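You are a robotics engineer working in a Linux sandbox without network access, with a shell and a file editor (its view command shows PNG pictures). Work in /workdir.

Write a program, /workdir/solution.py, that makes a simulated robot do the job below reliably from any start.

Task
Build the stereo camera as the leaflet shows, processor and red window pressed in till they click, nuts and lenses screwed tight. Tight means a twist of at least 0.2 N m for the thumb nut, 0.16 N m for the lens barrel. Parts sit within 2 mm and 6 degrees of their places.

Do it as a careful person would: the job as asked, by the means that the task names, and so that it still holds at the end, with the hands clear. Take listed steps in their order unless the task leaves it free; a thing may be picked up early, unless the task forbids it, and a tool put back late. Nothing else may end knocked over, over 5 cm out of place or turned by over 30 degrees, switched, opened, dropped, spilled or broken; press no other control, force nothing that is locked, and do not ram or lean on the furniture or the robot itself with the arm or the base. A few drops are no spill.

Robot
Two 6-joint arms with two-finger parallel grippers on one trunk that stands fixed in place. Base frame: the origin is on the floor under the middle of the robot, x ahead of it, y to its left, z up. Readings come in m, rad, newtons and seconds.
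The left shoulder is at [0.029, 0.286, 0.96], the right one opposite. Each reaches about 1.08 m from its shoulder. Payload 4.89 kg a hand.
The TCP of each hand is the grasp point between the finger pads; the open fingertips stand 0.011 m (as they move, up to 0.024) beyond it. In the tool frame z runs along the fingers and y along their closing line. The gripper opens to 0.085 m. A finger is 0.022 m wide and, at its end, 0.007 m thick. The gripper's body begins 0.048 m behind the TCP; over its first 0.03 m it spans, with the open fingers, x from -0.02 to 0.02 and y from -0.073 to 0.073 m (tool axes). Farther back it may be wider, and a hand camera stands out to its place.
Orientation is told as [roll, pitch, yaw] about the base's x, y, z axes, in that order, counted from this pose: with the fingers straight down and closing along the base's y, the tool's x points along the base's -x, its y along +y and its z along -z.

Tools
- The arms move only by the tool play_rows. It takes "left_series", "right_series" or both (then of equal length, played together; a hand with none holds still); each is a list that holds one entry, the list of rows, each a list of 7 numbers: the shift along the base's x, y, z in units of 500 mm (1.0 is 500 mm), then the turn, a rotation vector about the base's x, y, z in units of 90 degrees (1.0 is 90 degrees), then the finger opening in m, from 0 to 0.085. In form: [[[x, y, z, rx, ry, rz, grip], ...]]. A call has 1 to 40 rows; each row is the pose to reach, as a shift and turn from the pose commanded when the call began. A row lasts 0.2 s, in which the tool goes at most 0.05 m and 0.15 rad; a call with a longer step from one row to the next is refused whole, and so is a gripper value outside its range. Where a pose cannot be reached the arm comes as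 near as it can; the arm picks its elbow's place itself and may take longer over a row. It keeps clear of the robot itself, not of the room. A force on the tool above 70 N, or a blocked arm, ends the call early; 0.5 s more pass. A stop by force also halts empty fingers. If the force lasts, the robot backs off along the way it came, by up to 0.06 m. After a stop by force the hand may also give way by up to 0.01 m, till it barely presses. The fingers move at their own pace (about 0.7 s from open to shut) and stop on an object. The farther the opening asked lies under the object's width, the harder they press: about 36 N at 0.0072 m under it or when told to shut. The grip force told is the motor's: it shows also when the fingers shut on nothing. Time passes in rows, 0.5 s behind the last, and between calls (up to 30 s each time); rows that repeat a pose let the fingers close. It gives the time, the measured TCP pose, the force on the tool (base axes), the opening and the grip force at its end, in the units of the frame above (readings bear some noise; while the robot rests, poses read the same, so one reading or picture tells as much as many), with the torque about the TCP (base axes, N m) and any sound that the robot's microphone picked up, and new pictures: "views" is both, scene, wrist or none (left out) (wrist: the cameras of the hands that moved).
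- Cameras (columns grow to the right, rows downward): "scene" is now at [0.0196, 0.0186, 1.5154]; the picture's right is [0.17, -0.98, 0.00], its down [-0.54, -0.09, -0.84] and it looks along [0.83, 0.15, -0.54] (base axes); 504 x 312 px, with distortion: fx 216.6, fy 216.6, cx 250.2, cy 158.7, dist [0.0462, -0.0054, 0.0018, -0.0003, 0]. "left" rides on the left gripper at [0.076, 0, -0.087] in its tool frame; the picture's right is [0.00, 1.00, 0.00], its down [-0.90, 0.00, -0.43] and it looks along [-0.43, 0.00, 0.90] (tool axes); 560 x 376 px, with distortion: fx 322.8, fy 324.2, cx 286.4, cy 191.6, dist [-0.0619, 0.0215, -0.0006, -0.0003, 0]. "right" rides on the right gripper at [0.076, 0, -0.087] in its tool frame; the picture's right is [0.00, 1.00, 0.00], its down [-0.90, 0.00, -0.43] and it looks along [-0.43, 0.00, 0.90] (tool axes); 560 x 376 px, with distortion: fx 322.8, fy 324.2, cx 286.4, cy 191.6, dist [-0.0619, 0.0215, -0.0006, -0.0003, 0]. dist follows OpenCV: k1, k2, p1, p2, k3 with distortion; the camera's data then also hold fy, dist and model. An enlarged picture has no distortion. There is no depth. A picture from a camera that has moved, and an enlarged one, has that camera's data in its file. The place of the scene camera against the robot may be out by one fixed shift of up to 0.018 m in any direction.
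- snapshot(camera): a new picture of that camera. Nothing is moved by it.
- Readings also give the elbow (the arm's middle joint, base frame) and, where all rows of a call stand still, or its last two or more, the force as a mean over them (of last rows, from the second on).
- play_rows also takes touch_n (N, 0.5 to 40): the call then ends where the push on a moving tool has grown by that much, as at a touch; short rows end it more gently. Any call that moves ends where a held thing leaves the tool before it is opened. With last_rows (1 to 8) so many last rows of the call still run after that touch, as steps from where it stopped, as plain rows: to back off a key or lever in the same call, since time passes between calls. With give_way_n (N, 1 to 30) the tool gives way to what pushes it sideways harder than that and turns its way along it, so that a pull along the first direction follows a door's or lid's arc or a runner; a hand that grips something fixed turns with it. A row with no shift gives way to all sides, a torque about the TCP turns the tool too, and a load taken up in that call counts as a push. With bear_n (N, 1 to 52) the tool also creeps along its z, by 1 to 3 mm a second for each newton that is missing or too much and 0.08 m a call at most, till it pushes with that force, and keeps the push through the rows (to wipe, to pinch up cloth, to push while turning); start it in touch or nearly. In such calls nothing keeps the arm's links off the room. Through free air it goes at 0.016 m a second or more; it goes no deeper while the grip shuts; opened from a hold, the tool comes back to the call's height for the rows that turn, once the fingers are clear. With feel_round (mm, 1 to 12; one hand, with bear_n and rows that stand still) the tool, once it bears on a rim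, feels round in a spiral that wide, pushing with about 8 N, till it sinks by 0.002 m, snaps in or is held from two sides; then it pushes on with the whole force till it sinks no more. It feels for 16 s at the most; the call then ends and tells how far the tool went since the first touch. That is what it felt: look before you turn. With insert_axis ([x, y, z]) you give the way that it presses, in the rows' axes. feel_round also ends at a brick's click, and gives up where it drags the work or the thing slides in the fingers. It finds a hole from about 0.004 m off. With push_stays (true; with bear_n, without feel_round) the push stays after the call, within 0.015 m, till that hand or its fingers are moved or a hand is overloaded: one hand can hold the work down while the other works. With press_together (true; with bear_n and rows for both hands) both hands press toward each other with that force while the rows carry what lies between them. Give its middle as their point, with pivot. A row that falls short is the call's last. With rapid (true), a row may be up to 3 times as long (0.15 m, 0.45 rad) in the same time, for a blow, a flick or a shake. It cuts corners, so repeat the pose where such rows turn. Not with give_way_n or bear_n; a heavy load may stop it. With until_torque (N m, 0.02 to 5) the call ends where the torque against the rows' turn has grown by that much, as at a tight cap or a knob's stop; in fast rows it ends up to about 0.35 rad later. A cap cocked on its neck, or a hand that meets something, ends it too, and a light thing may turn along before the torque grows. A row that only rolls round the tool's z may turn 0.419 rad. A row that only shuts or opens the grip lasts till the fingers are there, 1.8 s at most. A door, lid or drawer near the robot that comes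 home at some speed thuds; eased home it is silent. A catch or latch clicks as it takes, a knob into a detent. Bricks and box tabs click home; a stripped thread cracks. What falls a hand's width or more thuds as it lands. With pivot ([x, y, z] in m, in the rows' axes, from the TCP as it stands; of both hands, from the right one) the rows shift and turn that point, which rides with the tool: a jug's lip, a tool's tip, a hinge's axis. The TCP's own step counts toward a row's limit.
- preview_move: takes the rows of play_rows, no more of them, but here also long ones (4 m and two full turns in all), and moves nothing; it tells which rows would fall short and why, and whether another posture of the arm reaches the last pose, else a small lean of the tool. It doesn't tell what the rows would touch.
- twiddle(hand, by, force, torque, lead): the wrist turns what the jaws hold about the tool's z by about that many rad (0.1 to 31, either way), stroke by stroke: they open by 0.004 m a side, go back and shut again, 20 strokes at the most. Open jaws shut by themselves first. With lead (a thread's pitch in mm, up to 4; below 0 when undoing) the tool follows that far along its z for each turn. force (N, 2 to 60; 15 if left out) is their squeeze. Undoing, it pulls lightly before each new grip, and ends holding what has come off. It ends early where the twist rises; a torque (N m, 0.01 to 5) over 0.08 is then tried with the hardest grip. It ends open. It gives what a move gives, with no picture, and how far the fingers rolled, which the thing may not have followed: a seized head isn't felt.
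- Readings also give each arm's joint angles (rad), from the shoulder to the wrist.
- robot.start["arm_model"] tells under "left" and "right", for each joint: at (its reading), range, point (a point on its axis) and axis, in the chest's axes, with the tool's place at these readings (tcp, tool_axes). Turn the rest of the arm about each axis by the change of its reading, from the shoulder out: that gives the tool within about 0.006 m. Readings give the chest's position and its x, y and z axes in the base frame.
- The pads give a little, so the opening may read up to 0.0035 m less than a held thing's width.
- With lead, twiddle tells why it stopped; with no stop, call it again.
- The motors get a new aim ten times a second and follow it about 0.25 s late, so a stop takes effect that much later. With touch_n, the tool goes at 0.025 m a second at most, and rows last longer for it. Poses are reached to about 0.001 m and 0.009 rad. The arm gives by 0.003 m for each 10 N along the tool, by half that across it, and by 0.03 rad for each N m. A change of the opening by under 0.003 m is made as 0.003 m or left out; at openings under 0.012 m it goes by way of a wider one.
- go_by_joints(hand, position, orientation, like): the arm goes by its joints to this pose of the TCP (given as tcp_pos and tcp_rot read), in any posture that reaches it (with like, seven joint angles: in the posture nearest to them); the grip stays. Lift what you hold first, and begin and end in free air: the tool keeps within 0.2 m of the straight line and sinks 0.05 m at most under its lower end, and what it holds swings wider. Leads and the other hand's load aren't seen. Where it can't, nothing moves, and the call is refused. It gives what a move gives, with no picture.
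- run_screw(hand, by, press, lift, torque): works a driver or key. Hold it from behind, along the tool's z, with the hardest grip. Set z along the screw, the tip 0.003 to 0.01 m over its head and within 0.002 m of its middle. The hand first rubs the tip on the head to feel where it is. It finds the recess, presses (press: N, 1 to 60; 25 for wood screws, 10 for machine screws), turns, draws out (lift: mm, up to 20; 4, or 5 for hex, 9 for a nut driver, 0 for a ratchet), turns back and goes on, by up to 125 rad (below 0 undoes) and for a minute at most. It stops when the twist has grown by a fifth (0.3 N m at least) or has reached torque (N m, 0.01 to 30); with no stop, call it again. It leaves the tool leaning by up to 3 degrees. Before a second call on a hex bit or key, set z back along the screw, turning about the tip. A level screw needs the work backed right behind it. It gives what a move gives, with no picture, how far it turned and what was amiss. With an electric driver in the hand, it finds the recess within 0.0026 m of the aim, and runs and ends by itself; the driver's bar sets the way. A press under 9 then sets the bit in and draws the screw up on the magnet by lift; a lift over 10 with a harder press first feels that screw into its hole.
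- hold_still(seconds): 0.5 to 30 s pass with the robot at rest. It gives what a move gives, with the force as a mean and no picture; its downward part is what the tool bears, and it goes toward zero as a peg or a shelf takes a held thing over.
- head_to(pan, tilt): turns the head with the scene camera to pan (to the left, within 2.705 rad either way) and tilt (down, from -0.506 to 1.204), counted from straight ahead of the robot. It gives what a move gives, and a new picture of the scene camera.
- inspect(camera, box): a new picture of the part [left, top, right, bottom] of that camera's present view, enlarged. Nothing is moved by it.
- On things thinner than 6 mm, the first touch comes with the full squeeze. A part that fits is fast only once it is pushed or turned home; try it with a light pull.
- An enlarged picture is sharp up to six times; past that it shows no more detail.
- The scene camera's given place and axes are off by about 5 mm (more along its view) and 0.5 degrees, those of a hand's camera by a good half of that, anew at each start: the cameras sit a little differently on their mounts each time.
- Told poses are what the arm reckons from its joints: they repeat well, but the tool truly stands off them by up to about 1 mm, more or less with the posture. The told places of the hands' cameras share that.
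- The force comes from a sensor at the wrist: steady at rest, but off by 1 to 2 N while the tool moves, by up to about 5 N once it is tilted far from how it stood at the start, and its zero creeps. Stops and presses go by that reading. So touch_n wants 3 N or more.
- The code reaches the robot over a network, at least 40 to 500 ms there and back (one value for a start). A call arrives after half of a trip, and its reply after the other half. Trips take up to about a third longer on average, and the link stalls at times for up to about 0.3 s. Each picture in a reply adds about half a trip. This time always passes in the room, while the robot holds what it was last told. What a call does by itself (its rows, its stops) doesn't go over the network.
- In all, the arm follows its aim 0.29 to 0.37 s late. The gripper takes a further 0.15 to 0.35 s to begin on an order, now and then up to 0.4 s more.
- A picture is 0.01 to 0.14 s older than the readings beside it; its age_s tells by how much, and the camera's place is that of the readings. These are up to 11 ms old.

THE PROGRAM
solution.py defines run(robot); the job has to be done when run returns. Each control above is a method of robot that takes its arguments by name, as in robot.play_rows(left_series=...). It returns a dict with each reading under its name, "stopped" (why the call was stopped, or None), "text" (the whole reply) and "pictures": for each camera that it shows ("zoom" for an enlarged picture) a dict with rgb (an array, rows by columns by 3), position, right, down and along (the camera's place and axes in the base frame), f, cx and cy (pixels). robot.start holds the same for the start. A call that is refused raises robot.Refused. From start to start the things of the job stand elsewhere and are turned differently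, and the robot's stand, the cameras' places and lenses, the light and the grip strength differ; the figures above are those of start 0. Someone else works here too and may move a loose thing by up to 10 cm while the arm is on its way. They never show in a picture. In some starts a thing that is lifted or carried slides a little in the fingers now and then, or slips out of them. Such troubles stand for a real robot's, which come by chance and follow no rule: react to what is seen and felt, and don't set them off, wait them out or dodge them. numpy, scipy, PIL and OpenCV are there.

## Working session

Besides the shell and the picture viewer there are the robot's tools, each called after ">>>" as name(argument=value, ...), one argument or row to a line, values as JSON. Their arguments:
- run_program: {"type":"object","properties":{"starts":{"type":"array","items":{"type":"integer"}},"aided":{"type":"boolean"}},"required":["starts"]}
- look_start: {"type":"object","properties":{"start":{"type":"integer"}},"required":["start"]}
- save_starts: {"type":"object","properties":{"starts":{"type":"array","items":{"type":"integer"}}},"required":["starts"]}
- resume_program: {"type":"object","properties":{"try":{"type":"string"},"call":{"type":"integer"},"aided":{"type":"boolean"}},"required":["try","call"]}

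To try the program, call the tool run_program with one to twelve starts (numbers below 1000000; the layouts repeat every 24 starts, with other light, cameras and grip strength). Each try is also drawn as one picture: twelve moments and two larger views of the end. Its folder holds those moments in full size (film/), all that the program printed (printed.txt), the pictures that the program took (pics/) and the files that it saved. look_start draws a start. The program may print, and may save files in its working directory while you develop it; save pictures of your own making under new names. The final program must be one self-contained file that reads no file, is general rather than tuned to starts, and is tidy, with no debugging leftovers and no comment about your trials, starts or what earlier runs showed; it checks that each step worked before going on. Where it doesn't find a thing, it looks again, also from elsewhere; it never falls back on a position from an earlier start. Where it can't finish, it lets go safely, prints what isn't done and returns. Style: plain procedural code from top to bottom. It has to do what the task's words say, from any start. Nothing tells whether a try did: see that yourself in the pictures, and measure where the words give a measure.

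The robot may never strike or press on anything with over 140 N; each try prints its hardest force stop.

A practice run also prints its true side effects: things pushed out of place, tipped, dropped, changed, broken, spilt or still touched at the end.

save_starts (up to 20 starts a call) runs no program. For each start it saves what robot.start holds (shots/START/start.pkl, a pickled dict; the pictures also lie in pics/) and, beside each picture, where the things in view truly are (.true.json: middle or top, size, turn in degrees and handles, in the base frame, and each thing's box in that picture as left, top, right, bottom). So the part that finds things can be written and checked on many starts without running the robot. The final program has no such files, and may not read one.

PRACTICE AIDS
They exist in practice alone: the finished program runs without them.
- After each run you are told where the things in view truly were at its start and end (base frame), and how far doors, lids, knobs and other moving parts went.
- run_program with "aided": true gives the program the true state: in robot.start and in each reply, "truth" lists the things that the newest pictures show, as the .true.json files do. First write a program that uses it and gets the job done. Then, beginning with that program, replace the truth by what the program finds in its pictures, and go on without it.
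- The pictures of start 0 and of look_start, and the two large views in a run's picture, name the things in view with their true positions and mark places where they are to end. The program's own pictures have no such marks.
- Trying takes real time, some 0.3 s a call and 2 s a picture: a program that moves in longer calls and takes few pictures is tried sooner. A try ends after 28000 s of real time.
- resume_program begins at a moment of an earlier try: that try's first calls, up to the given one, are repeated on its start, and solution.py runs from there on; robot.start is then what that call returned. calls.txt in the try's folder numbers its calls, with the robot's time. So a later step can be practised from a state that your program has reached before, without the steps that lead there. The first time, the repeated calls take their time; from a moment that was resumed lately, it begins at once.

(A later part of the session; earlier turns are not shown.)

```bash
cd /workdir && cat src/30_arm.py src/40_look.py src/45_survey.py
```

```text
# ---------------------------------------------------------------- Moving the arms

def call(control, **arguments):
    try:
        reply = getattr(bench["robot"], control)(**arguments)
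    except bench["robot"].Refused as refusal:
        raise Setback(f"{control} was refused: {refusal}")
    sounds = reply["text"].partition("heard:")[2]
    bench["clicked"] |= "snap" in sounds or "click" in sounds
    if "left_tcp_pos" in reply:
        bench["readings"] = reply
        for hand, state in hands.items():
            if state["load"]:
                state["load"]["pose"] = tool(hand) @ state["in_hand"]
    return reply


def reading(hand, name):
    return np.array(bench["readings"][f"{hand}_{name}"], float)


def gap_of(hand):
    return 1000 * reading(hand, "opening")


def tool(hand):
    turn = Rotation.from_euler("xyz", reading(hand, "tcp_rot")).as_rotvec()
    return frame(1000 * reading(hand, "tcp_pos"), turn) @ DOWN


def aim(hand):
    """The pose last commanded, from which rows are counted."""
    return hands[hand]["aim"]


def posture(hand, pose):
    """For a pose of the tool: how far the arm stays short of its full stretch, its heading and the wrist's roll."""
    wrist = carry(pose, -242 * Z) - hands[hand]["shoulder"]
    heading = np.arctan2(wrist[1], wrist[0]) + SIDES[hand] * np.arcsin(134 / max(norm(wrist[:2]), 134))
    across = np.array([-np.sin(heading), np.cos(heading), 0])
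    link = np.cross(pose[:3, 2], across)
    link /= norm(link)
    stretch = norm(wrist - 100 * link - (wrist @ across) * across)
    return 816.8 - stretch, heading, np.arctan2(-link @ pose[:3, 1], -link @ pose[:3, 0])


def coordinates(hand, pose):
    """A pose as place, lean and yaw, with the yaw counted the way that the wrist can get there."""
    axis = np.cross(-Z, pose[:3, 2])
    lean = axis * np.arccos(min(-pose[2, 2], 1.0)) / (norm(axis) + 1e-12)
    _, heading, roll = posture(hand, pose)
    yaw = heading + roll + wrap(yaw_of(frame(turn=-lean) @ pose @ DOWN) - heading - roll)
    return np.r_[pose[:3, 3], lean, yaw]


def play(hand, poses, **options):
    """Takes the tool through the poses, a row each."""
    start, turn, rows = aim(hand), np.zeros(3), []
    for pose in poses:
        short = twist(pose @ inv(start))[3:]
        turn = short if norm(short - turn) < pi else short * (1 - 2 * pi / norm(short))
        rows.append([*(pose - start)[:3, 3] / 500, *turn / (pi / 2), hands[hand]["opening"] / 1000])
    reply = call("play_rows", **{f"{hand}_series": [rows]}, **options)
    told, real, stopped = poses[-1].copy(), tool(hand), reply["stopped"]
    if norm(twist(told @ inv(real))[3:]) > 0.03 or stopped and "row's line" not in stopped:
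        told = real
    miss = (real - told)[:3, 3]
    told[:3, 3] += miss * np.where(np.abs(miss) > 1.3, 1, 0.3)
    hands[hand]["aim"] = told
    load = hands[hand]["load"]
    if load and ("left the tool" in (stopped or "") or gap_of(hand) < PARTS[load["kind"]]["width"] - 5):
        let_go(hand, FINGER_ROOM)
        forget(load)
        raise Setback(f"the {PARTS[load['kind']]['name']} slipped out of the fingers")
    return reply


def move(hand, goal, pace=45, **options):
    """Goes straight to the goal, by at most pace mm a row, and tells whether nothing stopped it."""
    start, end = coordinates(hand, aim(hand)), coordinates(hand, goal)
    way = end - start
    count = int(max(norm(way[:3]) / pace, (norm(way[3:6]) + abs(way[6])) / 0.13)) + 1
    speeds = np.r_[0.25, 0.6, np.ones(count - 1), 0.5, 0.15] if count > 1 and pace > 10 else np.ones(count)
    stations = start + np.outer(np.r_[np.cumsum(speeds) / speeds.sum(), 1], way)
    poses = [frame(station[:3], station[3:6]) @ frame(turn=station[6] * Z) @ DOWN for station in stations]
    for rows in np.array_split(np.array(poses), len(poses) // 41 + 1):
        if play(hand, rows, **options)["stopped"]:
            return False
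    return True


def set_fingers(hand, opening):
    hands[hand]["opening"] = float(np.clip(opening, 0, 85))
    play(hand, [aim(hand)] * 3)


def let_go(hand, room):
    load, hands[hand]["load"] = hands[hand]["load"], None
    set_fingers(hand, PARTS[load["kind"]]["width"] + room)


def bear(hand, force):
    """Pushes along the fingers with this force for a moment."""
    play(hand, [aim(hand)] * 10, bear_n=force)


def roll_of(hand):
    return posture(hand, tool(hand))[2]


def spin(hand, start, end, pace, lead=0, **options):
    """From the start pose, rolls the wrist to the end by at most pace a row, rising by the lead for each turn.
    Tells what stopped it, if anything."""
    angle = end - roll_of(hand)
    speeds = np.r_[0, 0, np.minimum([0.05, 0.15, 0.3], pace), np.full(int(abs(angle) / pace), pace)]
    turns = angle * np.cumsum(speeds) / speeds.sum()
    poses = [raised(start @ frame(turn=-turn * Z), lead * turn / (2 * pi)) for turn in turns]
    return play(hand, poses, **options)["stopped"]


# ---------------------------------------------------------------- Keeping track of the parts

def forget(thing):
    things[:] = [other for other in things if other is not thing]


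def loose(kind):
    return [thing for thing in things if thing["kind"] == kind and thing["seat"] is None]


def built(kind, x):
    """The part of this kind that sits at this place along the back plate, if there is one."""
    return next((thing for thing in things if thing["kind"] == kind and thing["seat"] is not None
                 and abs(thing["seat"][0, 3] - x) < 10), None)


def update(thing, pose):
    """Notes the thing's pose. The back plate and all that is built in go together."""
    thing["pose"] = pose
    if thing["seat"] is not None:
        bench["work"] = pose @ inv(thing["seat"])
        for other in things:
            if other["seat"] is not None:
                other["pose"] = bench["work"] @ other["seat"]


def solids_around(*but):
    solids = [posed(PARTS[thing["kind"]]["solids"], thing["pose"]) for thing in things
              if not any(thing is other for other in but)]
    return np.concatenate([np.zeros((0, 18, 4)), *solids])


# ---------------------------------------------------------------- Looking closely

def camera_of(hand):
    return {"pose": tool(hand) @ hands[hand]["mount"], "f": hands[hand]["f"], "centre": hands[hand]["centre"]}


def zoom(hand, point, radius):
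    """An enlarged view from the hand's camera that shows at least the radius around the point."""
    camera, size = camera_of(hand), hands[hand]["size"]
    at, depth = project(camera, point)
    half = size * np.clip(radius * camera["f"] / depth / size[1], 1 / 12, 1 / 2)
    at = np.clip(at, half, size - half)
    picture = call("inspect", camera=hand, box=[int(edge) for edge in (*at - half, *at + half)])["pictures"]["zoom"]
    return {"image": cv2.GaussianBlur(picture["rgb"].astype(np.float32), (0, 0), 0.8), "pose": camera["pose"],
            "f": picture["f"], "centre": np.array([picture["cx"], picture["cy"]])}


def close_up(hand, thing, margin):
    model = PARTS[thing["kind"]]
    radius = min(model["radius"] + model["height"] / 4 + margin, 70)
    return zoom(hand, carry(thing["pose"], model["height"] / 2 * Z), radius)


def calibrate(hand):
    """Finds how the camera really sits on the hand, from where it sees the open fingers, and tells whether it could."""
    pose, edges = tool(hand), finger_edges(gap_of(hand))
    views = [zoom(hand, carry(pose, (0, 46 * s, -8)), 24) for s in (1, -1)]
    sights = [(view, in_sight(edges, pose, view, np.zeros((0, 1, 4)))) for view in views]
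    shifts = grid((8, 8, 16), 1) @ views[0]["pose"][:3, :3].T
    seen = search([(view, edges[::2]) for view, edges in sights], [pose], shifts, 1)
    seen, share = fit(sights, seen, (10, 10, 10, 0.01, 0.01, 0.01), seen)
    if share > 0.7:
        hands[hand]["mount"] = inv(seen) @ views[0]["pose"]
    return share > 0.7


def sighting(hand, thing, pose, view):
    """The view, with those edges of the thing that it should show."""
    model = PARTS[thing["kind"]]
    fingers = [block(abs(b[0] - a[0]), abs(b[1] - a[1]), a[2], b[2], ((a[0] + b[0]) / 2, (a[1] + b[1]) / 2))
               for a, b in finger_boxes(gap_of(hand))]
    solids = [posed(model["solids"], pose, -0.7), posed(fingers, tool(hand), 0.7)]
    for other in things:
        if other is not thing:
            joined = thing["seat"] is not None and other["seat"] is not None
            place = pose @ inv(thing["seat"]) @ other["seat"] if joined else other["pose"]
            solids.append(posed(PARTS[other["kind"]]["solids"], place, 1.2))
    return view, in_sight(model["edges"], pose, view, np.concatenate(solids))


def measure(hand, thing, view, pose, span, swing=0.1, rise=0.3, tilt=0.004):
    """Fits the thing to the view, after a search of span mm and swing rad around the pose. Rise and tilt tell
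    how unsure its height and level are. Gives its pose and the share of the edges that bear it out."""
    swing = swing if PARTS[thing["kind"]]["period"] else 0
    slack = (3, 3, rise, tilt, tilt, 0.1 if swing else 1e-4)
    for grain in (4, 2, 1, 0):
        edges = sighting(hand, thing, pose, view)[1]
        if len(edges) < 12:
            return pose, 0
        if grain and span > grain ** 2 - 2:
            step = grain / norm(edges[:, 0, :2], axis=1).max()
            poses = [pose @ frame(turn=turn * Z) for turn in grid([swing], step)]
            pose = search([(view, edges[::grain])], poses, grid((span, span, 0), grain), grain)
            span, swing = min(span, grain), min(swing, step)
    return fit([(view, edges)], pose, slack, pose)


def locate(hand, thing, view, span=8, swing=0.1):
    """Measures the thing near where it should stand, and tells whether it is there."""
    level = TABLE + thing["seat"][2, 3] if thing["seat"] is not None else thing["level"]
    pose, share = measure(hand, thing, view, upright(thing["pose"], level), span, swing)
    if share > 0.55:
        update(thing, pose)
    return share > 0.55


# ---------------------------------------------------------------- Finding the parts on the table

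CELL = 10
CELLS = np.stack(np.meshgrid(np.arange(400, 1200, CELL), np.arange(-700, 701, CELL), [TABLE], indexing="ij"), -1)[:, :, 0]


def off_table(image):
    """Which pixels do not show the table's green."""
    logs = np.log(image + 10)
    tint, light = logs[..., ::2] - logs[..., 1:2], logs[..., 1]
    green = (tint[..., 0] < -0.08) & (tint[..., 1] < 0) & (image[..., 1] > 50)
    if green.mean() < 0.02:
        return np.ones(green.shape, bool)
    return (norm(tint - np.median(tint[green], 0), axis=2) > 0.11) | (light < np.median(light[green]) - 0.8)


def silhouette(view, thing, margin):
    points = PARTS[thing["kind"]]["edges"][:, 0]
    at, depth = project(view, carry(thing["pose"], np.vstack([points, points * [1, 1, 0]])))
    shape, hull = np.zeros(view["image"].shape[:2], np.uint8), cv2.convexHull(at.round().astype(np.int32))
    if depth.min() > 30:
        cv2.fillConvexPoly(shape, hull, 1)
        cv2.polylines(shape, [hull], True, 1, 1 + int(2 * margin * view["f"] / depth.mean()))
    return shape > 0


def on_level(view, pixels, level):
    """The points at this height that the pixels show."""
    rays = np.column_stack([(pixels - view["centre"]) / view["f"], np.ones(len(pixels))]) @ view["pose"][:3, :3].T
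    return view["pose"][:3, 3] + rays * (level - view["pose"][2, 3]) / np.minimum(rays[:, 2:], -0.1)


def identify(hand, view, pixels):
    """The part that makes this blob in the view, if it is one."""
    points = on_level(view, pixels, TABLE + 10)
    middle, sides, angle = cv2.minAreaRect(points[:, :2].astype(np.float32))
    yaw, length = np.radians(angle) + (sides[0] < sides[1]) * pi / 2, max(sides)
    if 200 < length < 330 and min(sides) < 130:
        guesses = [(kind, yaw + flip, 0.1) for kind in ("plate", "cover") for flip in (0, pi)]
    elif 10 < length < 85:
        guesses = [(kind, turn, pi / 4 + 0.1) for kind, model in PARTS.items()
                   if 0.2 * length < model["radius"] < 1.2 * length for turn in np.arange(0, model["period"] or 1, pi / 2)]
    else:
        return None
    closer, middle = zoom(hand, (*middle, TABLE + 10), length / 2 + 12), project(view, (*middle, TABLE + 10))[0]
    best, found = 0.65, None
    for kind, yaw, swing in guesses:
        thing = {"kind": kind, "seat": None, "level": TABLE}
        guess = frame(on_level(view, middle[None], TABLE + PARTS[kind]["height"] / 2)[0], yaw * Z)
        thing["pose"], share = measure(hand, thing, closer, upright(guess, TABLE), 10, swing)
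        if share > best:
            best, found = share, thing
    return found


def look_around(hand):
    """Brings what is known of the parts and of the bare table up to date with all that the hand's camera shows."""
    view = zoom(hand, tool(hand)[:3, 3], np.inf)
    taken = off_table(view["image"])
    for thing in [thing for thing in things if thing["seat"] is None and thing is not hands[hand]["load"]]:
        shape = silhouette(view, thing, 0)
        if shape.sum() > 30 and not shape[[0, -1]].any() and not shape[:, [0, -1]].any() and taken[shape].mean() < 0.15:
            forget(thing)
    strange = np.zeros_like(taken)
    while True:
        for thing in things:
            taken &= ~silhouette(view, thing, 6)
        count, labels, boxes, _ = cv2.connectedComponentsWithStats((taken & ~strange).astype(np.uint8))
        whole = np.all((boxes[:, :2] > 0) & (boxes[:, :2] + boxes[:, 2:4] < taken.shape[::-1]), 1)
        blobs = [label for label in range(1, count) if whole[label] and boxes[label, 4] > 25]
        if not blobs:
            break
        blob = labels == max(blobs, key=lambda label: boxes[label, 4])
        found = identify(hand, view, np.argwhere(blob)[:, ::-1])
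        if found and not any(norm((found["pose"] - thing["pose"])[:2, 3]) < 12 for thing in things):
            things.append(found)
        else:
            strange |= blob
    state = sample(np.where(strange, 1, np.where(taken, 0, 2)).astype(np.float32), project(view, CELLS)[0])
    at = project(view, CELLS)[0]
    shown = np.all((at > 2) & (at < np.array(taken.shape[::-1]) - 3), 2)
    bench["bare"][shown & (state == 2)] = True
    bench["bare"][shown & (state == 1)] = False
```

```bash
cd /workdir && cat src/50_plan.py src/60_handle.py
```

```text
# ---------------------------------------------------------------- Choosing hand, hold and way

FINGER_ROOM = 16    # how much wider than a part the fingers come down around it
RELEASE_ROOM = 6    # and how much wider they open to let go of it


def box_points(boxes, step):
    return np.concatenate([np.stack(np.meshgrid(*(np.linspace(a, b, int(abs(b - a) / step) + 2)
                                                  for a, b in zip(*box))), -1).reshape(-1, 3) for box in boxes])


@cache
def hand_points(opening):
    boxes = finger_boxes(opening)
    return np.vstack([box_points(boxes[:2], 4), box_points(boxes[2:], 8), box_points(BODY_BOXES, 15)])


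def gaps(points, solids):
    """How far each solid lies from the nearest of the points."""
    return heights_over(solids, points).max(1).min(1)


def strain(hand, pose, opening, solids):
    """How awkward a pose of the tool is: infinite where the arm can't take it or the hand would touch something."""
    slack, _, roll = posture(hand, pose)
    slack = min(slack, posture(hand, raised(pose, 70))[0])
    if slack < 4 or abs(roll) > 2.85:
        return np.inf
    points = carry(pose, hand_points(opening))
    points = points[points[:, 2] < max(TABLE + 85, points[:, 2].min() + 1)]
    room = gaps(points, solids[gaps(pose[None, :3, 3], solids) < 170])
    if np.any(room < 0.5) or points[:, 2].min() < TABLE + 1:
        return np.inf
    return 0.5 * abs(roll) + 20 / slack + np.sum(6 / (room[room < 12] + 2) - 6 / 14)


def holds(kind, pitch=0.0, roll=0.0):
    """The poses of the tool, in the part's frame, with which it can hold the part. To reach farther it can
    lean about its closing line (pitch) and across it (roll)."""
    model = PARTS[kind]
    height = 4 + 4 * np.sin(abs(pitch)) + (model["width"] / 2 + 2) * np.sin(abs(roll)) if pitch or roll else model["grip_at"]
    fingertip = frame((-7 * np.sign(pitch), 0, tip_reach(model["width"]))) @ DOWN
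    return [frame((x, 0, height), yaw * Z) @ frame(turn=roll * X) @ frame(turn=pitch * Y) @ fingertip
            for yaw in model["grip_yaws"] for x in ((0, -25, 25) if model["radius"] > 100 else (0,))]


def takes(thing, start, room=FINGER_ROOM, leans=((0, 0),)):
    """The ways to take the thing at the start, the least awkward first: (cost, hand, hold)."""
    solids, opening = solids_around(thing), PARTS[thing["kind"]]["width"] + room
    ways = [(strain(hand, start @ hold, opening, solids) + 4 * abs(pitch) + 8 * abs(roll)
             + 0.04 * abs(carry(hold, 22 * Z)[0]), hand, hold)
            for pitch, roll in leans for hold in holds(thing["kind"], pitch, roll) for hand in SIDES]
    return sorted((way for way in ways if way[0] < np.inf), key=lambda way: way[0])


def leaning_takes(thing):
    rolls = (0, 0.15, -0.15, 0.3, -0.3) if thing["kind"] in ("cover", "processor") else (0,)
    return takes(thing, thing["pose"], leans=[(pitch, roll) for pitch in grid([0.61], 0.15)[:, 0] for roll in rolls])


def alike(kind, pose):
    """The poses in which the part is the same as in this one."""
    return [pose @ frame(turn=turn * Z) for turn in np.arange(0, 2 * pi - 0.01, PARTS[kind]["period"] or pi / 12)]


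def direct_way(thing, start, goal):
    """The least awkward way to take the thing from start to goal in one upright hold: (cost, hand, hold, goal)."""
    model, solids, ways = PARTS[thing["kind"]], solids_around(thing), []
    options = takes(thing, start)
    for side in SIDES:
        for cost, hand, hold in [option for option in options if option[1] == side][:24 if model["period"] else 3]:
            ways += [(cost + strain(hand, end @ hold, model["width"] + RELEASE_ROOM, solids)
                      + 0.15 * abs(coordinates(hand, end @ hold) - coordinates(hand, start @ hold))[6], hand, hold, end)
                     for end in alike(thing["kind"], goal)]
    return min(ways, key=lambda way: way[0], default=(np.inf, None, None, None))


def stretch_left(hand, point):
    """How far the arm stays short of its full stretch with the fingers straight down over the point."""
    return posture(hand, frame((*point[:2], TABLE + 100)) @ DOWN)[0]


def free_spots(thing, toward):
    """Poses in which the thing would stand free on the table, the roomiest and least out of the way first."""
    model = PARTS[thing["kind"]]
    room = CELL * (cv2.distanceTransform(bench["bare"].astype(np.uint8), cv2.DIST_L2, 5) - 1)
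    footprints = solids_around(thing)[:, :16]
    room = np.minimum(room, heights_over(footprints, CELLS.reshape(-1, 3)).max(1).min(0).reshape(room.shape))
    cells, spots = np.argwhere(room[::2, ::2] > 20) * 2, []
    places = CELLS[tuple(cells.T)]
    detour = norm(places - thing["pose"][:3, 3], axis=1) + 1.2 * norm(places - toward, axis=1)
    for turn in grid([pi / 2], pi / 12)[:, 0] if model["period"] else [0]:
        yaw = yaw_of(thing["pose"]) + turn
        rim = (carry(frame(turn=yaw * Z), model["edges"][::3, 0])[:, :2] / CELL).round().astype(int)
        covered = np.clip(cells[:, None] + np.unique(rim, axis=0), 0, np.array(room.shape) - 1)
        clear = room[covered[..., 0], covered[..., 1]].min(1)
        spots += [(way / 100 + 60 / gap + abs(turn), place, yaw)
                  for way, gap, place in zip(detour, clear, places) if gap > 12]
    return (frame(place, yaw * Z) for _, place, yaw in sorted(spots, key=lambda spot: spot[0]))


def stopover(thing, hand, hold, toward, suits):
    """A free spot where this hold can set the thing down and that suits what is to come, if there is one."""
    solids, opening = solids_around(thing), PARTS[thing["kind"]]["width"] + FINGER_ROOM
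    spots = (spot for spot in free_spots(thing, toward)
             if stretch_left(hand, spot[:3, 3]) > 20 and suits(spot) and strain(hand, spot @ hold, opening, solids) < 4)
    return next(spots, None)


# ---------------------------------------------------------------- Getting about

def clear_height(hand, goal):
    """The height of the TCP at which the hand and its load pass over all that is on the way to the goal."""
    start, load = tool(hand), hands[hand]["load"]
    way = np.linspace(start[:2, 3], goal[:2, 3], 30)
    leaning = max(start[2, 2], goal[2, 2]) > -0.99
    reach = max(160 if leaning else 70, PARTS[load["kind"]]["radius"] + 45 if load else 0)
    tops = [thing["pose"][2, 3] + PARTS[thing["kind"]]["height"] for thing in things if thing is not load
            and gaps(np.c_[way, np.zeros(30)], posed(PARTS[thing["kind"]]["solids"], thing["pose"])[:, :16]).min() < reach]
    hang = start[2, 3] - load["pose"][2, 3] + (16 if leaning else 0) if load else 25
    return max(tops + [TABLE + 10]) + hang + (12 if load else 30)


def go(hand, goal, pace=45):
    """A move through free air, which nothing should stop."""
    if not move(hand, goal, pace):
        raise Setback(f"the {hand} arm was stopped: {bench['readings']['stopped']}")


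def cross(hand, goal):
    """Goes up, across and down to the goal."""
    start, level = aim(hand), clear_height(hand, goal)
    pace = 18 if hands[hand]["load"] else 45
    if start[2, 3] < level - 1:
        go(hand, raised(start, level - start[2, 3]), pace)
    if goal[2, 3] < level - 1:
        go(hand, raised(goal, level - goal[2, 3]), pace)
    go(hand, goal, pace)


def park(hand):
    cross(hand, frame((470, 430 * SIDES[hand], TABLE + 230)) @ DOWN)
    hands[hand]["out"] = False


def travel(hand, goal):
    """Crosses to the goal once the other arm has made room."""
    for other in SIDES:
        if other != hand and hands[other]["out"]:
            park(other)
    hands[hand]["out"] = True
    cross(hand, goal)


def rise_over(hand, x, y, height=260):
    """Takes the camera high over this place; far places are looked at from nearer by, with the hand leaning."""
    lean = 0.25 if x > 780 else 0
    travel(hand, frame((np.clip(x, 600, 820), y, TABLE + height), -lean * Y) @ DOWN)
    if hands[hand]["opening"] < 85:
        set_fingers(hand, 85)


def survey(shift=0, wanted=None):
    """Looks over the whole table within reach, or until a part of the wanted kind is found."""
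    for hand in sorted(SIDES, key=lambda hand: not hands[hand]["out"]):
        for x, y in ((660, 400), (660, 230), (660, 70), (810, 70), (810, 230), (810, 400)):
            if not loose(wanted):
                rise_over(hand, x - shift / 4, SIDES[hand] * y + shift, 260 + abs(shift) / 2)
                look_around(hand)


# ---------------------------------------------------------------- Taking and putting down

def name_of(thing):
    return PARTS[thing["kind"]]["name"]


def pick(hand, thing, hold):
    """Measures the thing from above, grips it and notes how it sits in the fingers."""
    model = PARTS[thing["kind"]]
    hands[hand]["opening"] = model["width"] + FINGER_ROOM
    travel(hand, raised(thing["pose"] @ hold, model["height"] + 10))
    if not locate(hand, thing, close_up(hand, thing, 14)):
        forget(thing)
        raise Setback(f"the {model['name']} is not where it was")
    goal = thing["pose"] @ hold
    go(hand, raised(goal, model["height"]))
    if not move(hand, goal, 4, touch_n=6):
        forget(thing)
        raise Setback(f"the fingers met something beside the {model['name']}")
    set_fingers(hand, 0)
    if not -2.5 < gap_of(hand) - model["width"] < 7:
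        forget(thing)
        raise Setback(f"the fingers missed the {model['name']}")
    pose, share = measure(hand, thing, close_up(hand, thing, 3), thing["pose"], 3, 0.05, 0.2)
    if share > 0.4:
        thing["pose"] = pose
    hands[hand].update(load=thing, in_hand=inv(tool(hand)) @ thing["pose"], share=max(share, 0.5))


def check_hold(hand):
    thing = hands[hand]["load"]
    pose, share = measure(hand, thing, close_up(hand, thing, 3), thing["pose"], 2, 0.03, tilt=0.01)
    slide = twist(inv(thing["pose"]) @ pose)
    if norm(slide[:3]) > 0.6 or norm(slide[3:]) > 0.02 or share < 0.65 * hands[hand]["share"]:
        raise Setback(f"the {name_of(thing)} has slid in the fingers")


def set_down(hand, spot):
    thing = hands[hand]["load"]
    travel(hand, raised(spot @ inv(hands[hand]["in_hand"]), 12))
    move(hand, raised(aim(hand), -18), 1.5, touch_n=4)
    let_go(hand, FINGER_ROOM)
    thing.update(pose=upright(thing["pose"], TABLE), level=TABLE)


def relay(thing, toward, suits=lambda spot: True):
    """Moves the thing to a free spot on the table that suits, and tells whether there was a way to."""
    options = takes(thing, thing["pose"])[:1] or leaning_takes(thing)[:8]
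    for _, hand, hold in options:
        spot = stopover(thing, hand, hold, toward, suits)
        if spot is not None:
            pick(hand, thing, hold)
            set_down(hand, spot)
            return True
    return False


def make_room(thing, pose):
    """Moves the loose part that stands nearest to the thing, in this pose, out of the way."""
    solids = posed(PARTS[thing["kind"]]["solids"], pose)[:, :16]
    others = [(gaps(carry(other["pose"], PARTS[other["kind"]]["edges"][:, 0]), solids).min(), other)
              for other in things if other is not thing and other["seat"] is None]
    gap, other = min(others, key=lambda entry: entry[0], default=(np.inf, None))
    if gap > 60 or not relay(other, other["pose"][:3, 3], lambda spot: norm((spot - other["pose"])[:3, 3]) > 50):
        raise Setback(f"neither hand can get at the {name_of(thing)} or its place")


def find(kind):
    """The loose parts of this kind; if none is known, the table is searched again from other places."""
    for shift in (0, 70, -70):
        if not loose(kind):
            survey(shift, kind)
    if not loose(kind):
        raise Setback(f"no {PARTS[kind]['name']} is to be seen")
    return loose(kind)


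def fetch(kind, goal):
    """Takes up a part of this kind with a hand and hold that can put it at the goal. Where it stands too far
    for that, it is first brought nearer. Gives the hand and the pose, alike to the goal, to put the part in."""
    for _ in range(4):
        ways = [(direct_way(thing, thing["pose"], goal), thing) for thing in find(kind)]
        (cost, hand, hold, end), thing = min(ways, key=lambda way: (way[0][0], norm((way[1]["pose"] - goal)[:3, 3])))
        if cost < np.inf:
            pick(hand, thing, hold)
            return hand, end
        able = {hand for end in alike(kind, goal)[:2] for _, hand, _ in takes(thing, end, RELEASE_ROOM)}
        if not able:
            make_room(thing, goal)
        elif not relay(thing, goal[:3, 3], lambda spot: any(stretch_left(hand, spot[:3, 3]) > 25 for hand in able)):
            make_room(thing, thing["pose"])
    raise Setback(f"no way was found to bring the {PARTS[kind]['name']} to its place")
```

```bash
cd /workdir && cat src/70_build.py; cat dev/dbg.py dev/mk.py dev/tr.sh dev/off.py dev/vs.py
```

```text
# ---------------------------------------------------------------- Building in

NUDGES = ((0, 0, 0), (0.7, 0, 0), (-0.7, 0, 0), (0, 0.7, 0), (0, -0.7, 0))


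def base_of(step):
    """The part that this step's part goes into."""
    if step["kind"] == "filter":
        return built("board", step["x"])
    return built("cover" if step["kind"] in ("window", "lens") else "plate", 0)


def height_of(thing):
    return thing["pose"][2, 3] - TABLE


def find_work(hand):
    """Looks from high up for where the camera lies now."""
    top = built("cover", 0) or built("plate", 0)
    rise_over(hand, top["pose"][0, 3] - 60, top["pose"][1, 3], 200)
    view = zoom(hand, top["pose"][:3, 3], 240)
    bench["astray"] = not (locate(hand, top, view) or locate(hand, top, view, 120, 0.7))


def sight_place(hand, step, end):
    """Holds the part just beside its place, so that the camera can measure what it goes into."""
    over = raised(end, step["over"] - step["rest"] + 15) @ inv(hands[hand]["in_hand"])
    if step["kind"] == "cover":
        inward = np.sign(end[:3, 1] @ (hands[hand]["shoulder"] - end[:3, 3])) * end[:3, 1]
        aside, point, radius = frame(80 * inward) @ over @ frame(-45 * X), carry(over, 70 * X), 90
    else:
        aside, point, radius = over @ frame(-(PARTS[step["kind"]]["radius"] + 18) * X), end[:3, 3], 42
    travel(hand, raised(aside, max(0, clear_height(hand, aside) - aside[2, 3])))
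    if not locate(hand, base_of(step), zoom(hand, (*point[:2], end[2, 3]), radius)):
        bench["astray"] = True
        raise Setback(f"the {name_of(base_of(step))} is not where it was")


def insert(step):
    """Brings the step's part, lowers it into its place by feel and lets go. Gives the hand, which stays there."""
    hand, end = fetch(step["kind"], bench["work"] @ frame((step["x"], 0, step["rest"])))
    thing, seat = hands[hand]["load"], inv(bench["work"]) @ end
    sight_place(hand, step, end)
    check_hold(hand)
    for nudge in NUDGES:
        goal = upright(bench["work"] @ frame(nudge) @ seat, TABLE + step["rest"]) @ inv(hands[hand]["in_hand"])
        goal = upright(goal @ DOWN, goal[2, 3]) @ DOWN
        over = raised(goal, step["over"] - step["rest"])
        go(hand, raised(over, max(aim(hand)[2, 3] - over[2, 3], 3)), 18)
        if move(hand, raised(over, 3), 4, touch_n=6):
            move(hand, over, 4, touch_n=6)
        check_hold(hand)
        move(hand, raised(goal, 0.5 if step["kind"] in PRESSED else -2), 1.2, touch_n=4)
        if height_of(thing) > step["rest"] + 1.5:
            bear(hand, 5)
        if height_of(thing) < step["entered"]:
            let_go(hand, RELEASE_ROOM)
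            thing["seat"] = seat
            return hand
        go(hand, raised(aim(hand), over[2, 3] + 3 - aim(hand)[2, 3]), 4)
    raise Setback(f"the {name_of(thing)} does not go into its place")


def confirm(hand, step, height):
    """Lifts the hand and makes sure that the step's part sits in its place, at this height."""
    thing = built(step["kind"], step["x"])
    model = PARTS[thing["kind"]]
    hands[hand]["opening"] = max(hands[hand]["opening"], model["width"] + RELEASE_ROOM)
    go(hand, raised(aim(hand), model["height"] + 8), 10)
    set_fingers(hand, model["width"] + 30)
    view = zoom(hand, thing["pose"][:3, 3] + model["height"] / 2 * Z, min(model["radius"] + 28, 70))
    if step["kind"] != "cover":
        locate(hand, base_of(step), view, 12)
    place = bench["work"] @ frame((step["x"], 0, height), yaw_of(thing["seat"]) * Z)
    pose, share = measure(hand, thing, view, place, 4, tilt=0.01)
    off = twist(inv(place) @ pose)
    if share < 0.5 or norm(off[:3]) > 1.6 or norm(off[3:]) > 0.07:
        forget(thing)
        raise Setback(f"the {model['name']} does not sit right")
    thing.update(pose=pose, seat=inv(bench["work"]) @ place)


def come_over(thing):
    """Brings a hand over a part that is built in, measures it there and gives the hand."""
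    model, options = PARTS[thing["kind"]], takes(thing, thing["pose"], RELEASE_ROOM)
    if not options:
        raise Setback(f"neither hand can get at the {model['name']}")
    _, hand, hold = options[0]
    hands[hand]["opening"] = model["width"] + FINGER_ROOM
    travel(hand, raised(thing["pose"] @ hold, model["height"] + 10))
    if not locate(hand, thing, close_up(hand, thing, 14)):
        forget(thing)
        raise Setback(f"the {model['name']} is no longer in its place")
    return hand


def down_at(hand, point):
    """The tool straight down at the point, turned as it is now."""
    return frame(point, yaw_of(aim(hand) @ DOWN) * Z) @ DOWN


def press(hand, thing):
    """Pushes the part home with the shut fingertips, harder each time, until it clicks."""
    top = down_at(hand, carry(thing["pose"], (PRESSED[thing["kind"]] + tip_reach(0)) * Z))
    set_fingers(hand, 0)
    go(hand, raised(top, 7), 10)
    move(hand, raised(top, -3), 1.2, touch_n=3)
    for force in (20, 32, 45):
        bear(hand, force)
        if bench["clicked"]:
            break
    go(hand, raised(aim(hand), 10), 4)
    if not bench["clicked"]:
        raise Setback(f"the {name_of(thing)} has not clicked")


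def stroke(hand, thing, angle, pace, torque, push=0):
    """Takes a new grip on the part and turns it clockwise by the angle, following its thread and bearing down
    with the push, as a share of the grip. Tells whether the twist rose to the torque before the end."""
    model = PARTS[thing["kind"]]
    point = carry(thing["pose"], (model["grip_at"] + tip_reach(model["width"]) + (3 if push else 0)) * Z)
    if spin(hand, down_at(hand, point), angle / 2, 0.4):
        raise Setback(f"the fingers met something beside the {model['name']}")
    set_fingers(hand, 0)
    if abs(gap_of(hand) - model["width"]) > 2.5:
        raise Setback(f"the fingers missed the {model['name']}")
    bearing = {"bear_n": push * float(reading(hand, "finger_force"))} if push else {}
    stopped = spin(hand, raised(aim(hand), -0.4), -angle / 2, pace, PITCH, until_torque=torque, **bearing)
    set_fingers(hand, model["width"] + 8)
    if stopped and "torque" not in stopped:
        raise Setback(f"the {hand} arm was stopped: {stopped}")
    return bool(stopped)


def screw(hand, thing, step):
    """Runs the part down its thread and tightens it, bearing down so that the camera does not turn along."""
    model, tight = PARTS[thing["kind"]], SCREWED[thing["kind"]]
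    grip = down_at(hand, carry(thing["pose"], (model["grip_at"] + tip_reach(model["width"])) * Z))
    set_fingers(hand, model["width"] + 8)
    go(hand, raised(grip, model["height"]), 10)
    if not move(hand, grip, 4, touch_n=6):
        raise Setback(f"the fingers met something beside the {model['name']}")
    for _ in range(int((step["rest"] - step["home"]) / PITCH) + 7):
        stiff = stroke(hand, thing, 5.4, 0.4, 0.1)
        thing["seat"][2, 3] = max(thing["seat"][2, 3] - PITCH * (2.7 - roll_of(hand)) / (2 * pi), step["home"])
        update(thing, upright(thing["pose"], TABLE + thing["seat"][2, 3]))
        if stiff and any(stroke(hand, thing, 0.7, 0.05, tight + 0.02, 0.3) for _ in range(3)):
            stroke(hand, thing, 0.55, 0.07, tight + 0.12, 0.3)
            return
    raise Setback(f"the {model['name']} does not get tight")


def carry_out(step):
    thing = built(step["kind"], step["x"])
    if thing is None:
        bench["clicked"] = False
        hand = insert(step)
        confirm(hand, step, step["rest"])
        thing = built(step["kind"], step["x"])
    else:
        hand = come_over(thing)
    if step["kind"] in PRESSED:
        press(hand, thing)
        confirm(hand, step, step["home"])
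    if step["kind"] in SCREWED:
        screw(hand, thing, step)
        confirm(hand, step, step["home"])
        find_work(hand)


# ---------------------------------------------------------------- The job

def set_up(robot):
    bench.update(robot=robot, readings=robot.start, bare=np.zeros(CELLS.shape[:2], bool), clicked=False, astray=False)
    for hand in SIDES:
        picture = robot.start["pictures"][hand]
        axes = Rotation.from_matrix(np.column_stack([picture["right"], picture["down"], picture["along"]]))
        shoulder = np.add(robot.start["chest position"], robot.start["arm_model"][hand]["point"][0])
        hands[hand] = {"aim": tool(hand), "load": None, "opening": 85, "out": True, "shoulder": 1000 * shoulder,
                       "mount": inv(tool(hand)) @ frame(1000 * np.array(picture["position"]), axes.as_rotvec()),
                       "f": picture["f"], "centre": np.array([picture["cx"], picture["cy"]]),
                       "size": np.array(picture["rgb"].shape[1::-1])}


def look_over_table():
    for hand, side in SIDES.items():
        for y in (300, 200, 100):
            travel(hand, frame((680, side * y, TABLE + 210)) @ DOWN)
            if calibrate(hand):
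                break
    survey()


def within_reach(pose):
    """Whether a hand gets to each place on the back plate when it lies so."""
    return all(max(stretch_left(hand, carry(pose, step["x"] * X)) for hand in SIDES) > 12 for step in STEPS)


def lay_out_plate():
    """The camera is built where the back plate lies, unless that is too far off."""
    plate = find("plate")[0]
    if not within_reach(plate["pose"]) and not relay(plate, plate["pose"][:3, 3], within_reach):
        raise Setback("the back plate cannot be brought within reach")
    plate["seat"] = np.eye(4)
    update(plate, plate["pose"])


def free_hands():
    """Puts what a hand holds down on the table, or opens it from around what is fast."""
    for hand in SIDES:
        load = hands[hand]["load"]
        if load:
            spot = stopover(load, hand, inv(hands[hand]["in_hand"]), load["pose"][:3, 3], lambda spot: True)
            if spot is None:
                raise Setback(f"there is no room to put the {name_of(load)} down")
            set_down(hand, spot)
        elif hands[hand]["opening"] == 0:
            set_fingers(hand, gap_of(hand) + 8)


def take_stock():
    """After a setback: frees the hands and looks again at where it happened."""
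    for hand in [hand for hand in SIDES if hands[hand]["out"]]:
        x, y = tool(hand)[:2, 3]
        free_hands()
        if bench["astray"]:
            find_work(hand)
        rise_over(hand, x - 60, y)
        look_around(hand)


def persist(action, *arguments):
    """Tries the action again after each setback, and tells whether it came off."""
    for attempt in range(8):
        try:
            if attempt:
                take_stock()
            action(*arguments)
            return True
        except Setback as setback:
            print("Setback:", setback)
    return False


def withdraw():
    free_hands()
    for hand in SIDES:
        park(hand)


def run(robot):
    set_up(robot)
    undone = list(STEPS)
    if persist(look_over_table) and persist(lay_out_plate):
        while undone and persist(carry_out, undone[0]):
            undone.pop(0)
    persist(withdraw)
    if undone:
        print("Not done:", ", ".join(PARTS[step["kind"]]["name"] for step in undone))
    else:
        print("The stereo camera is built.")


# ---- dev logging
import pickle,time as _time
np.set_printoptions(suppress=True,linewidth=220,precision=2)
SHOT=[0]; CALLS=[0]; LOG=[]; OUT=open('trace.txt','w'); QUIET=[0]
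def say(*a): print('[%4.0f c%d]'%(bench['readings']['t'],CALLS[0]),*a,file=OUT,flush=True)
_print=print
def print(*a,**k):
    if 'file' not in k: say('>>>',*a)
    _print(*a,**k)
def overlay(name,view,pts):
    im=(255*(np.clip(view['image'],0,255)/255)**0.75).astype(np.uint8)
    im=cv2.resize(im,None,fx=1.5,fy=1.5,interpolation=cv2.INTER_CUBIC)
    for p in pts: cv2.circle(im,tuple(((p+0.5)*24-8).astype(int)),18,(255,255,0),-1,cv2.LINE_AA,4)
    cv2.imwrite('v%03d_%s.jpg'%(SHOT[0],name),im[:,:,::-1]); SHOT[0]+=1
def small(v): return dict(v,image=cv2.imencode('.jpg',v['image'].round().astype(np.uint8),[cv2.IMWRITE_JPEG_QUALITY,97,cv2.IMWRITE_JPEG_SAMPLING_FACTOR,cv2.IMWRITE_JPEG_SAMPLING_FACTOR_444])[1])
_measure=measure; TRIED=[]
def measure(hand,thing,view,pose0,*a,**k):
    pose,share=_measure(hand,thing,view,pose0,*a,**k)
    if QUIET[0]: TRIED.append((thing['kind'],share,pose,view)); return pose,share
    d=twist(inv(pose0)@pose); e=sighting(hand,thing,pose,view)[1]
    say('   see',SHOT[0],thing['kind'],'share %.2f n %d'%(share,len(e)),'d',d[:3],np.degrees(d[3:]),'at',pose[:3,3])
    LOG.append(dict(shot=SHOT[0],kind=thing['kind'],hand=hand,view=small(view),pose0=pose0,pose=pose,tool=tool(hand),gap=gap_of(hand),edges=e.astype(np.float32),share=share,args=(a,k),others=[(t['kind'],t['pose'].copy()) for t in things if t is not thing]))
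    overlay(thing['kind'],view,project(view,carry(pose,e[:,0]))[0])
    return pose,share
_identify=identify
def identify(hand,view,pixels):
    QUIET[0]=1; TRIED.clear(); r=_identify(hand,view,pixels); QUIET[0]=0
    at=on_level(view,pixels,TABLE+10).mean(0)[:2]
    if TRIED:
        T=sorted(TRIED,key=lambda t:-t[1]); k,s,p,v=T[0]
        say('  blob',SHOT[0],at.round(),len(pixels),'->',r and r['kind'],r and r['pose'][:2,3],r and '%.0f'%np.degrees(yaw_of(r['pose'])),[(t[0],round(float(t[1]),2)) for t in T[:3]])
        LOG.append(dict(shot=SHOT[0],kind='blob',hand=hand,view=small(v),wide=small(view),pixels=pixels.astype(np.int16),tool=tool(hand),gap=gap_of(hand),tried=[t[:3] for t in T],others=[(t['kind'],t['pose'].copy()) for t in things]))
        overlay('blob_'+k,v,project(v,carry(p,sighting(hand,{'kind':k,'seat':None},p,v)[1][:,0]))[0])
    return r
def st(hand):
    r=bench['readings']; load=hands[hand]['load']
    return 'p %s F %s T %s gap %.1f/%.0f %s %s %s'%(tool(hand)[:3,3],reading(hand,'wrist_force'),reading(hand,'ft_torque'),gap_of(hand),reading(hand,'finger_force'),(r['stopped'] or '')[:80].replace('stopped in ','').replace('the force on the tool changed by as much as was asked','touch'),r['text'].partition('heard:')[2][:40].strip(),'load %s'%(inv(bench['work'])@load['pose'])[:3,3] if load and 'work' in bench else '')
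_call=call; TRUTH={}
def call(control,**a):
    r=_call(control,**a); CALLS[0]+=1
    for t in r.get('truth') or []: TRUTH[(t['name'],round(t['centre'][0],2),round(t['centre'][1],2))]=(CALLS[0],t)
    if control=='play_rows':
        hand='left' if 'left_series' in a else 'right'; o={k:v for k,v in a.items() if 'series' not in k}
        if r['stopped'] or 'heard' in r['text'] or 'bear_n' in o or 'until_torque' in o: say('     ',hand,o,st(hand),'roll %.2f'%roll_of(hand))
    return r
def truths(since=3):
    return [(t['name'][:9],*[int(round(1000*c)) for c in t['centre']],int(t['yaw']),int(t.get('tilt',0))) for c,t in TRUTH.values() if c>CALLS[0]-since]
_confirm=confirm
def confirm(hand,step,h):
    try: _confirm(hand,step,h)
    finally: say('   truth',truths(1))
_look=look_around
def look_around(hand):
    c=CALLS[0]; _look(hand)
    if 'work' in bench: say('   truth',truths(CALLS[0]-c))
def traced(name,show=lambda *a:''):
    f=globals()[name]
    def g(*a,**k):
        say(name,show(*a)); t=_time.process_time(); return f(*a,**k)
    globals()[name]=g
traced('pick',lambda hand,t,hold:(hand,t['kind'],t['pose'][:2,3],'lean %.2f'%np.arccos(min(1,-hold[2,2])),'posture',np.array(posture(hand,t['pose']@hold))))
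traced('set_down',lambda hand,spot:(hand,spot[:2,3],'%.0f'%np.degrees(yaw_of(spot))))
traced('survey',lambda *a:a); traced('take_stock'); traced('look_around',lambda h:(h,tool(h)[:3,3])); traced('make_room',lambda t,p:t['kind']); traced('confirm',lambda h,s,z:(s['kind'],z))
traced('let_go',lambda h,r:st(h))
_forget=forget
def forget(t): say('forget',t['kind'],t['pose'][:3,3]); _forget(t)
_calibrate=calibrate
def calibrate(hand):
    m=hands[hand]['mount']; r=_calibrate(hand); say('calibrate',hand,r,twist(inv(m)@hands[hand]['mount'])*[1,1,1,1e3,1e3,1e3]); return r
def save(name):
    pickle.dump(dict(hands=hands,things=things,call=CALLS[0],bench={k:v for k,v in bench.items() if k not in ('robot','readings')}),open('state_%s.pkl'%name,'wb'))
def restore(robot,blob):
    import base64,zlib
    s=pickle.loads(zlib.decompress(base64.b64decode(blob))); bench.update(s['bench'],robot=robot,readings=robot.start); things[:]=s['things']; hands.update(s['hands']); CALLS[0]=s['call']
    if 'left_tcp_pos' not in robot.start:
        bench['readings']=robot.hold_still(seconds=0.5); CALLS[0]+=1
_carry_out=carry_out
def carry_out(step):
    i=[k for k,s in enumerate(STEPS) if s is step][0]
    say('=== step',i,step['kind'],step['x']); save('%02d_c%d'%(i,CALLS[0])); _carry_out(step)
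_lay=lay_out_plate
def lay_out_plate():
    say('found',len(things),sorted((t['kind'],*t['pose'][:2,3].round().astype(int).tolist()) for t in things)); cv2.imwrite('bare.png',255*bench['bare'].astype(np.uint8)); save('found_c%d'%CALLS[0]); _lay()
_run=run
def run(robot):
    try:
        if 'BLOB' in globals(): restore(robot,BLOB); body(robot)
        elif 'body' in globals(): set_up(robot); body(robot)
        else: _run(robot)
    finally: say('cpu %.0f'%_time.process_time()); pickle.dump(LOG,open('log.pkl','wb'))
def rest_from(i):
    undone=STEPS[i:]
    while undone and persist(carry_out,undone[0]): undone.pop(0)
    persist(withdraw); print('undone',len(undone))
# mk.py [clean | BODY.py [state.pkl]]
import sys,base64,glob,pickle,zlib
parts=sorted(glob.glob('/workdir/src/[0-9]*.py'))
s=''.join(open(p).read() for p in parts)
a=sys.argv[1:]
if a!=['clean']:
    s+=open('/workdir/dev/dbg.py').read()
    if a: s+=open(a[0]).read()
    if len(a)>1:
        b=open(a[1],'rb').read(); s+='\nBLOB=%r\n'%base64.b64encode(zlib.compress(b)).decode(); print('call',pickle.loads(b)['call'])
open('/workdir/solution.py','w').write(s)
compile(s,'solution.py','exec')
#!/bin/bash
# tr.sh RUN : compact trace
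sed -E 's/row [0-9]+ \([a-z]+ hand\): the torque grew by the amount asked; the commanded[a-z ]*/TRIG/; s/row [0-9]+ \([a-z]+ hand\): the force on the tool changed by as much as was( a| as| ask)? */TOUCH /; s/, \[0.[0-9]+, 0.[0-9]+, 0.7[0-9]+\]//g; s/\(.front co., [0-9.-]+\), //; s/array//g; s/  +/ /g; s/([0-9]\.[0-9]{2})[0-9]+/\1/g' /workdir/runs/$1/trace.txt | cut -c1-${W:-200}
# offline access to the program's functions and logged views
import glob,pickle,sys,numpy as np
np.set_printoptions(suppress=True,linewidth=220,precision=2)
src=''.join(open(p).read() for p in sorted(glob.glob('/workdir/src/[0-9]*.py')))
exec(compile(src,'src','exec'))
def load(run): return pickle.load(open(f'/workdir/runs/{run}/log.pkl','rb'))
def big(v): return dict(v,image=cv2.imdecode(v['image'],1).astype(np.float32))
def stage(e):
    global tool,gap_of
    tool=lambda h:e['tool']; gap_of=lambda h:e['gap']
    things[:]=[{'kind':k,'pose':p,'seat':None} for k,p in e['others']]
    return big(e['view'])
import sys,glob,cv2
sys.path.insert(0,'/workdir/dev')
from mont import mont
d=sys.argv[1]; fs=sorted(glob.glob(f'/workdir/runs/{d}/v*.jpg'))
sel=sys.argv[2:]
if sel and sel[0].isdigit(): fs=[f for f in fs if str(int(f.split('/v')[-1][:3])) in sel]
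elif sel: fs=[f for f in fs if any(s in f.split('/')[-1] for s in sel)]
cols=2 if len(fs)<=4 else 3 if len(fs)<=9 else 4
mont([cv2.imread(f) for f in fs],cols,'m1',[f.split('/')[-1] for f in fs],size={2:(750,500),3:(560,376),4:(450,300)}[cols],rgb=False)
```

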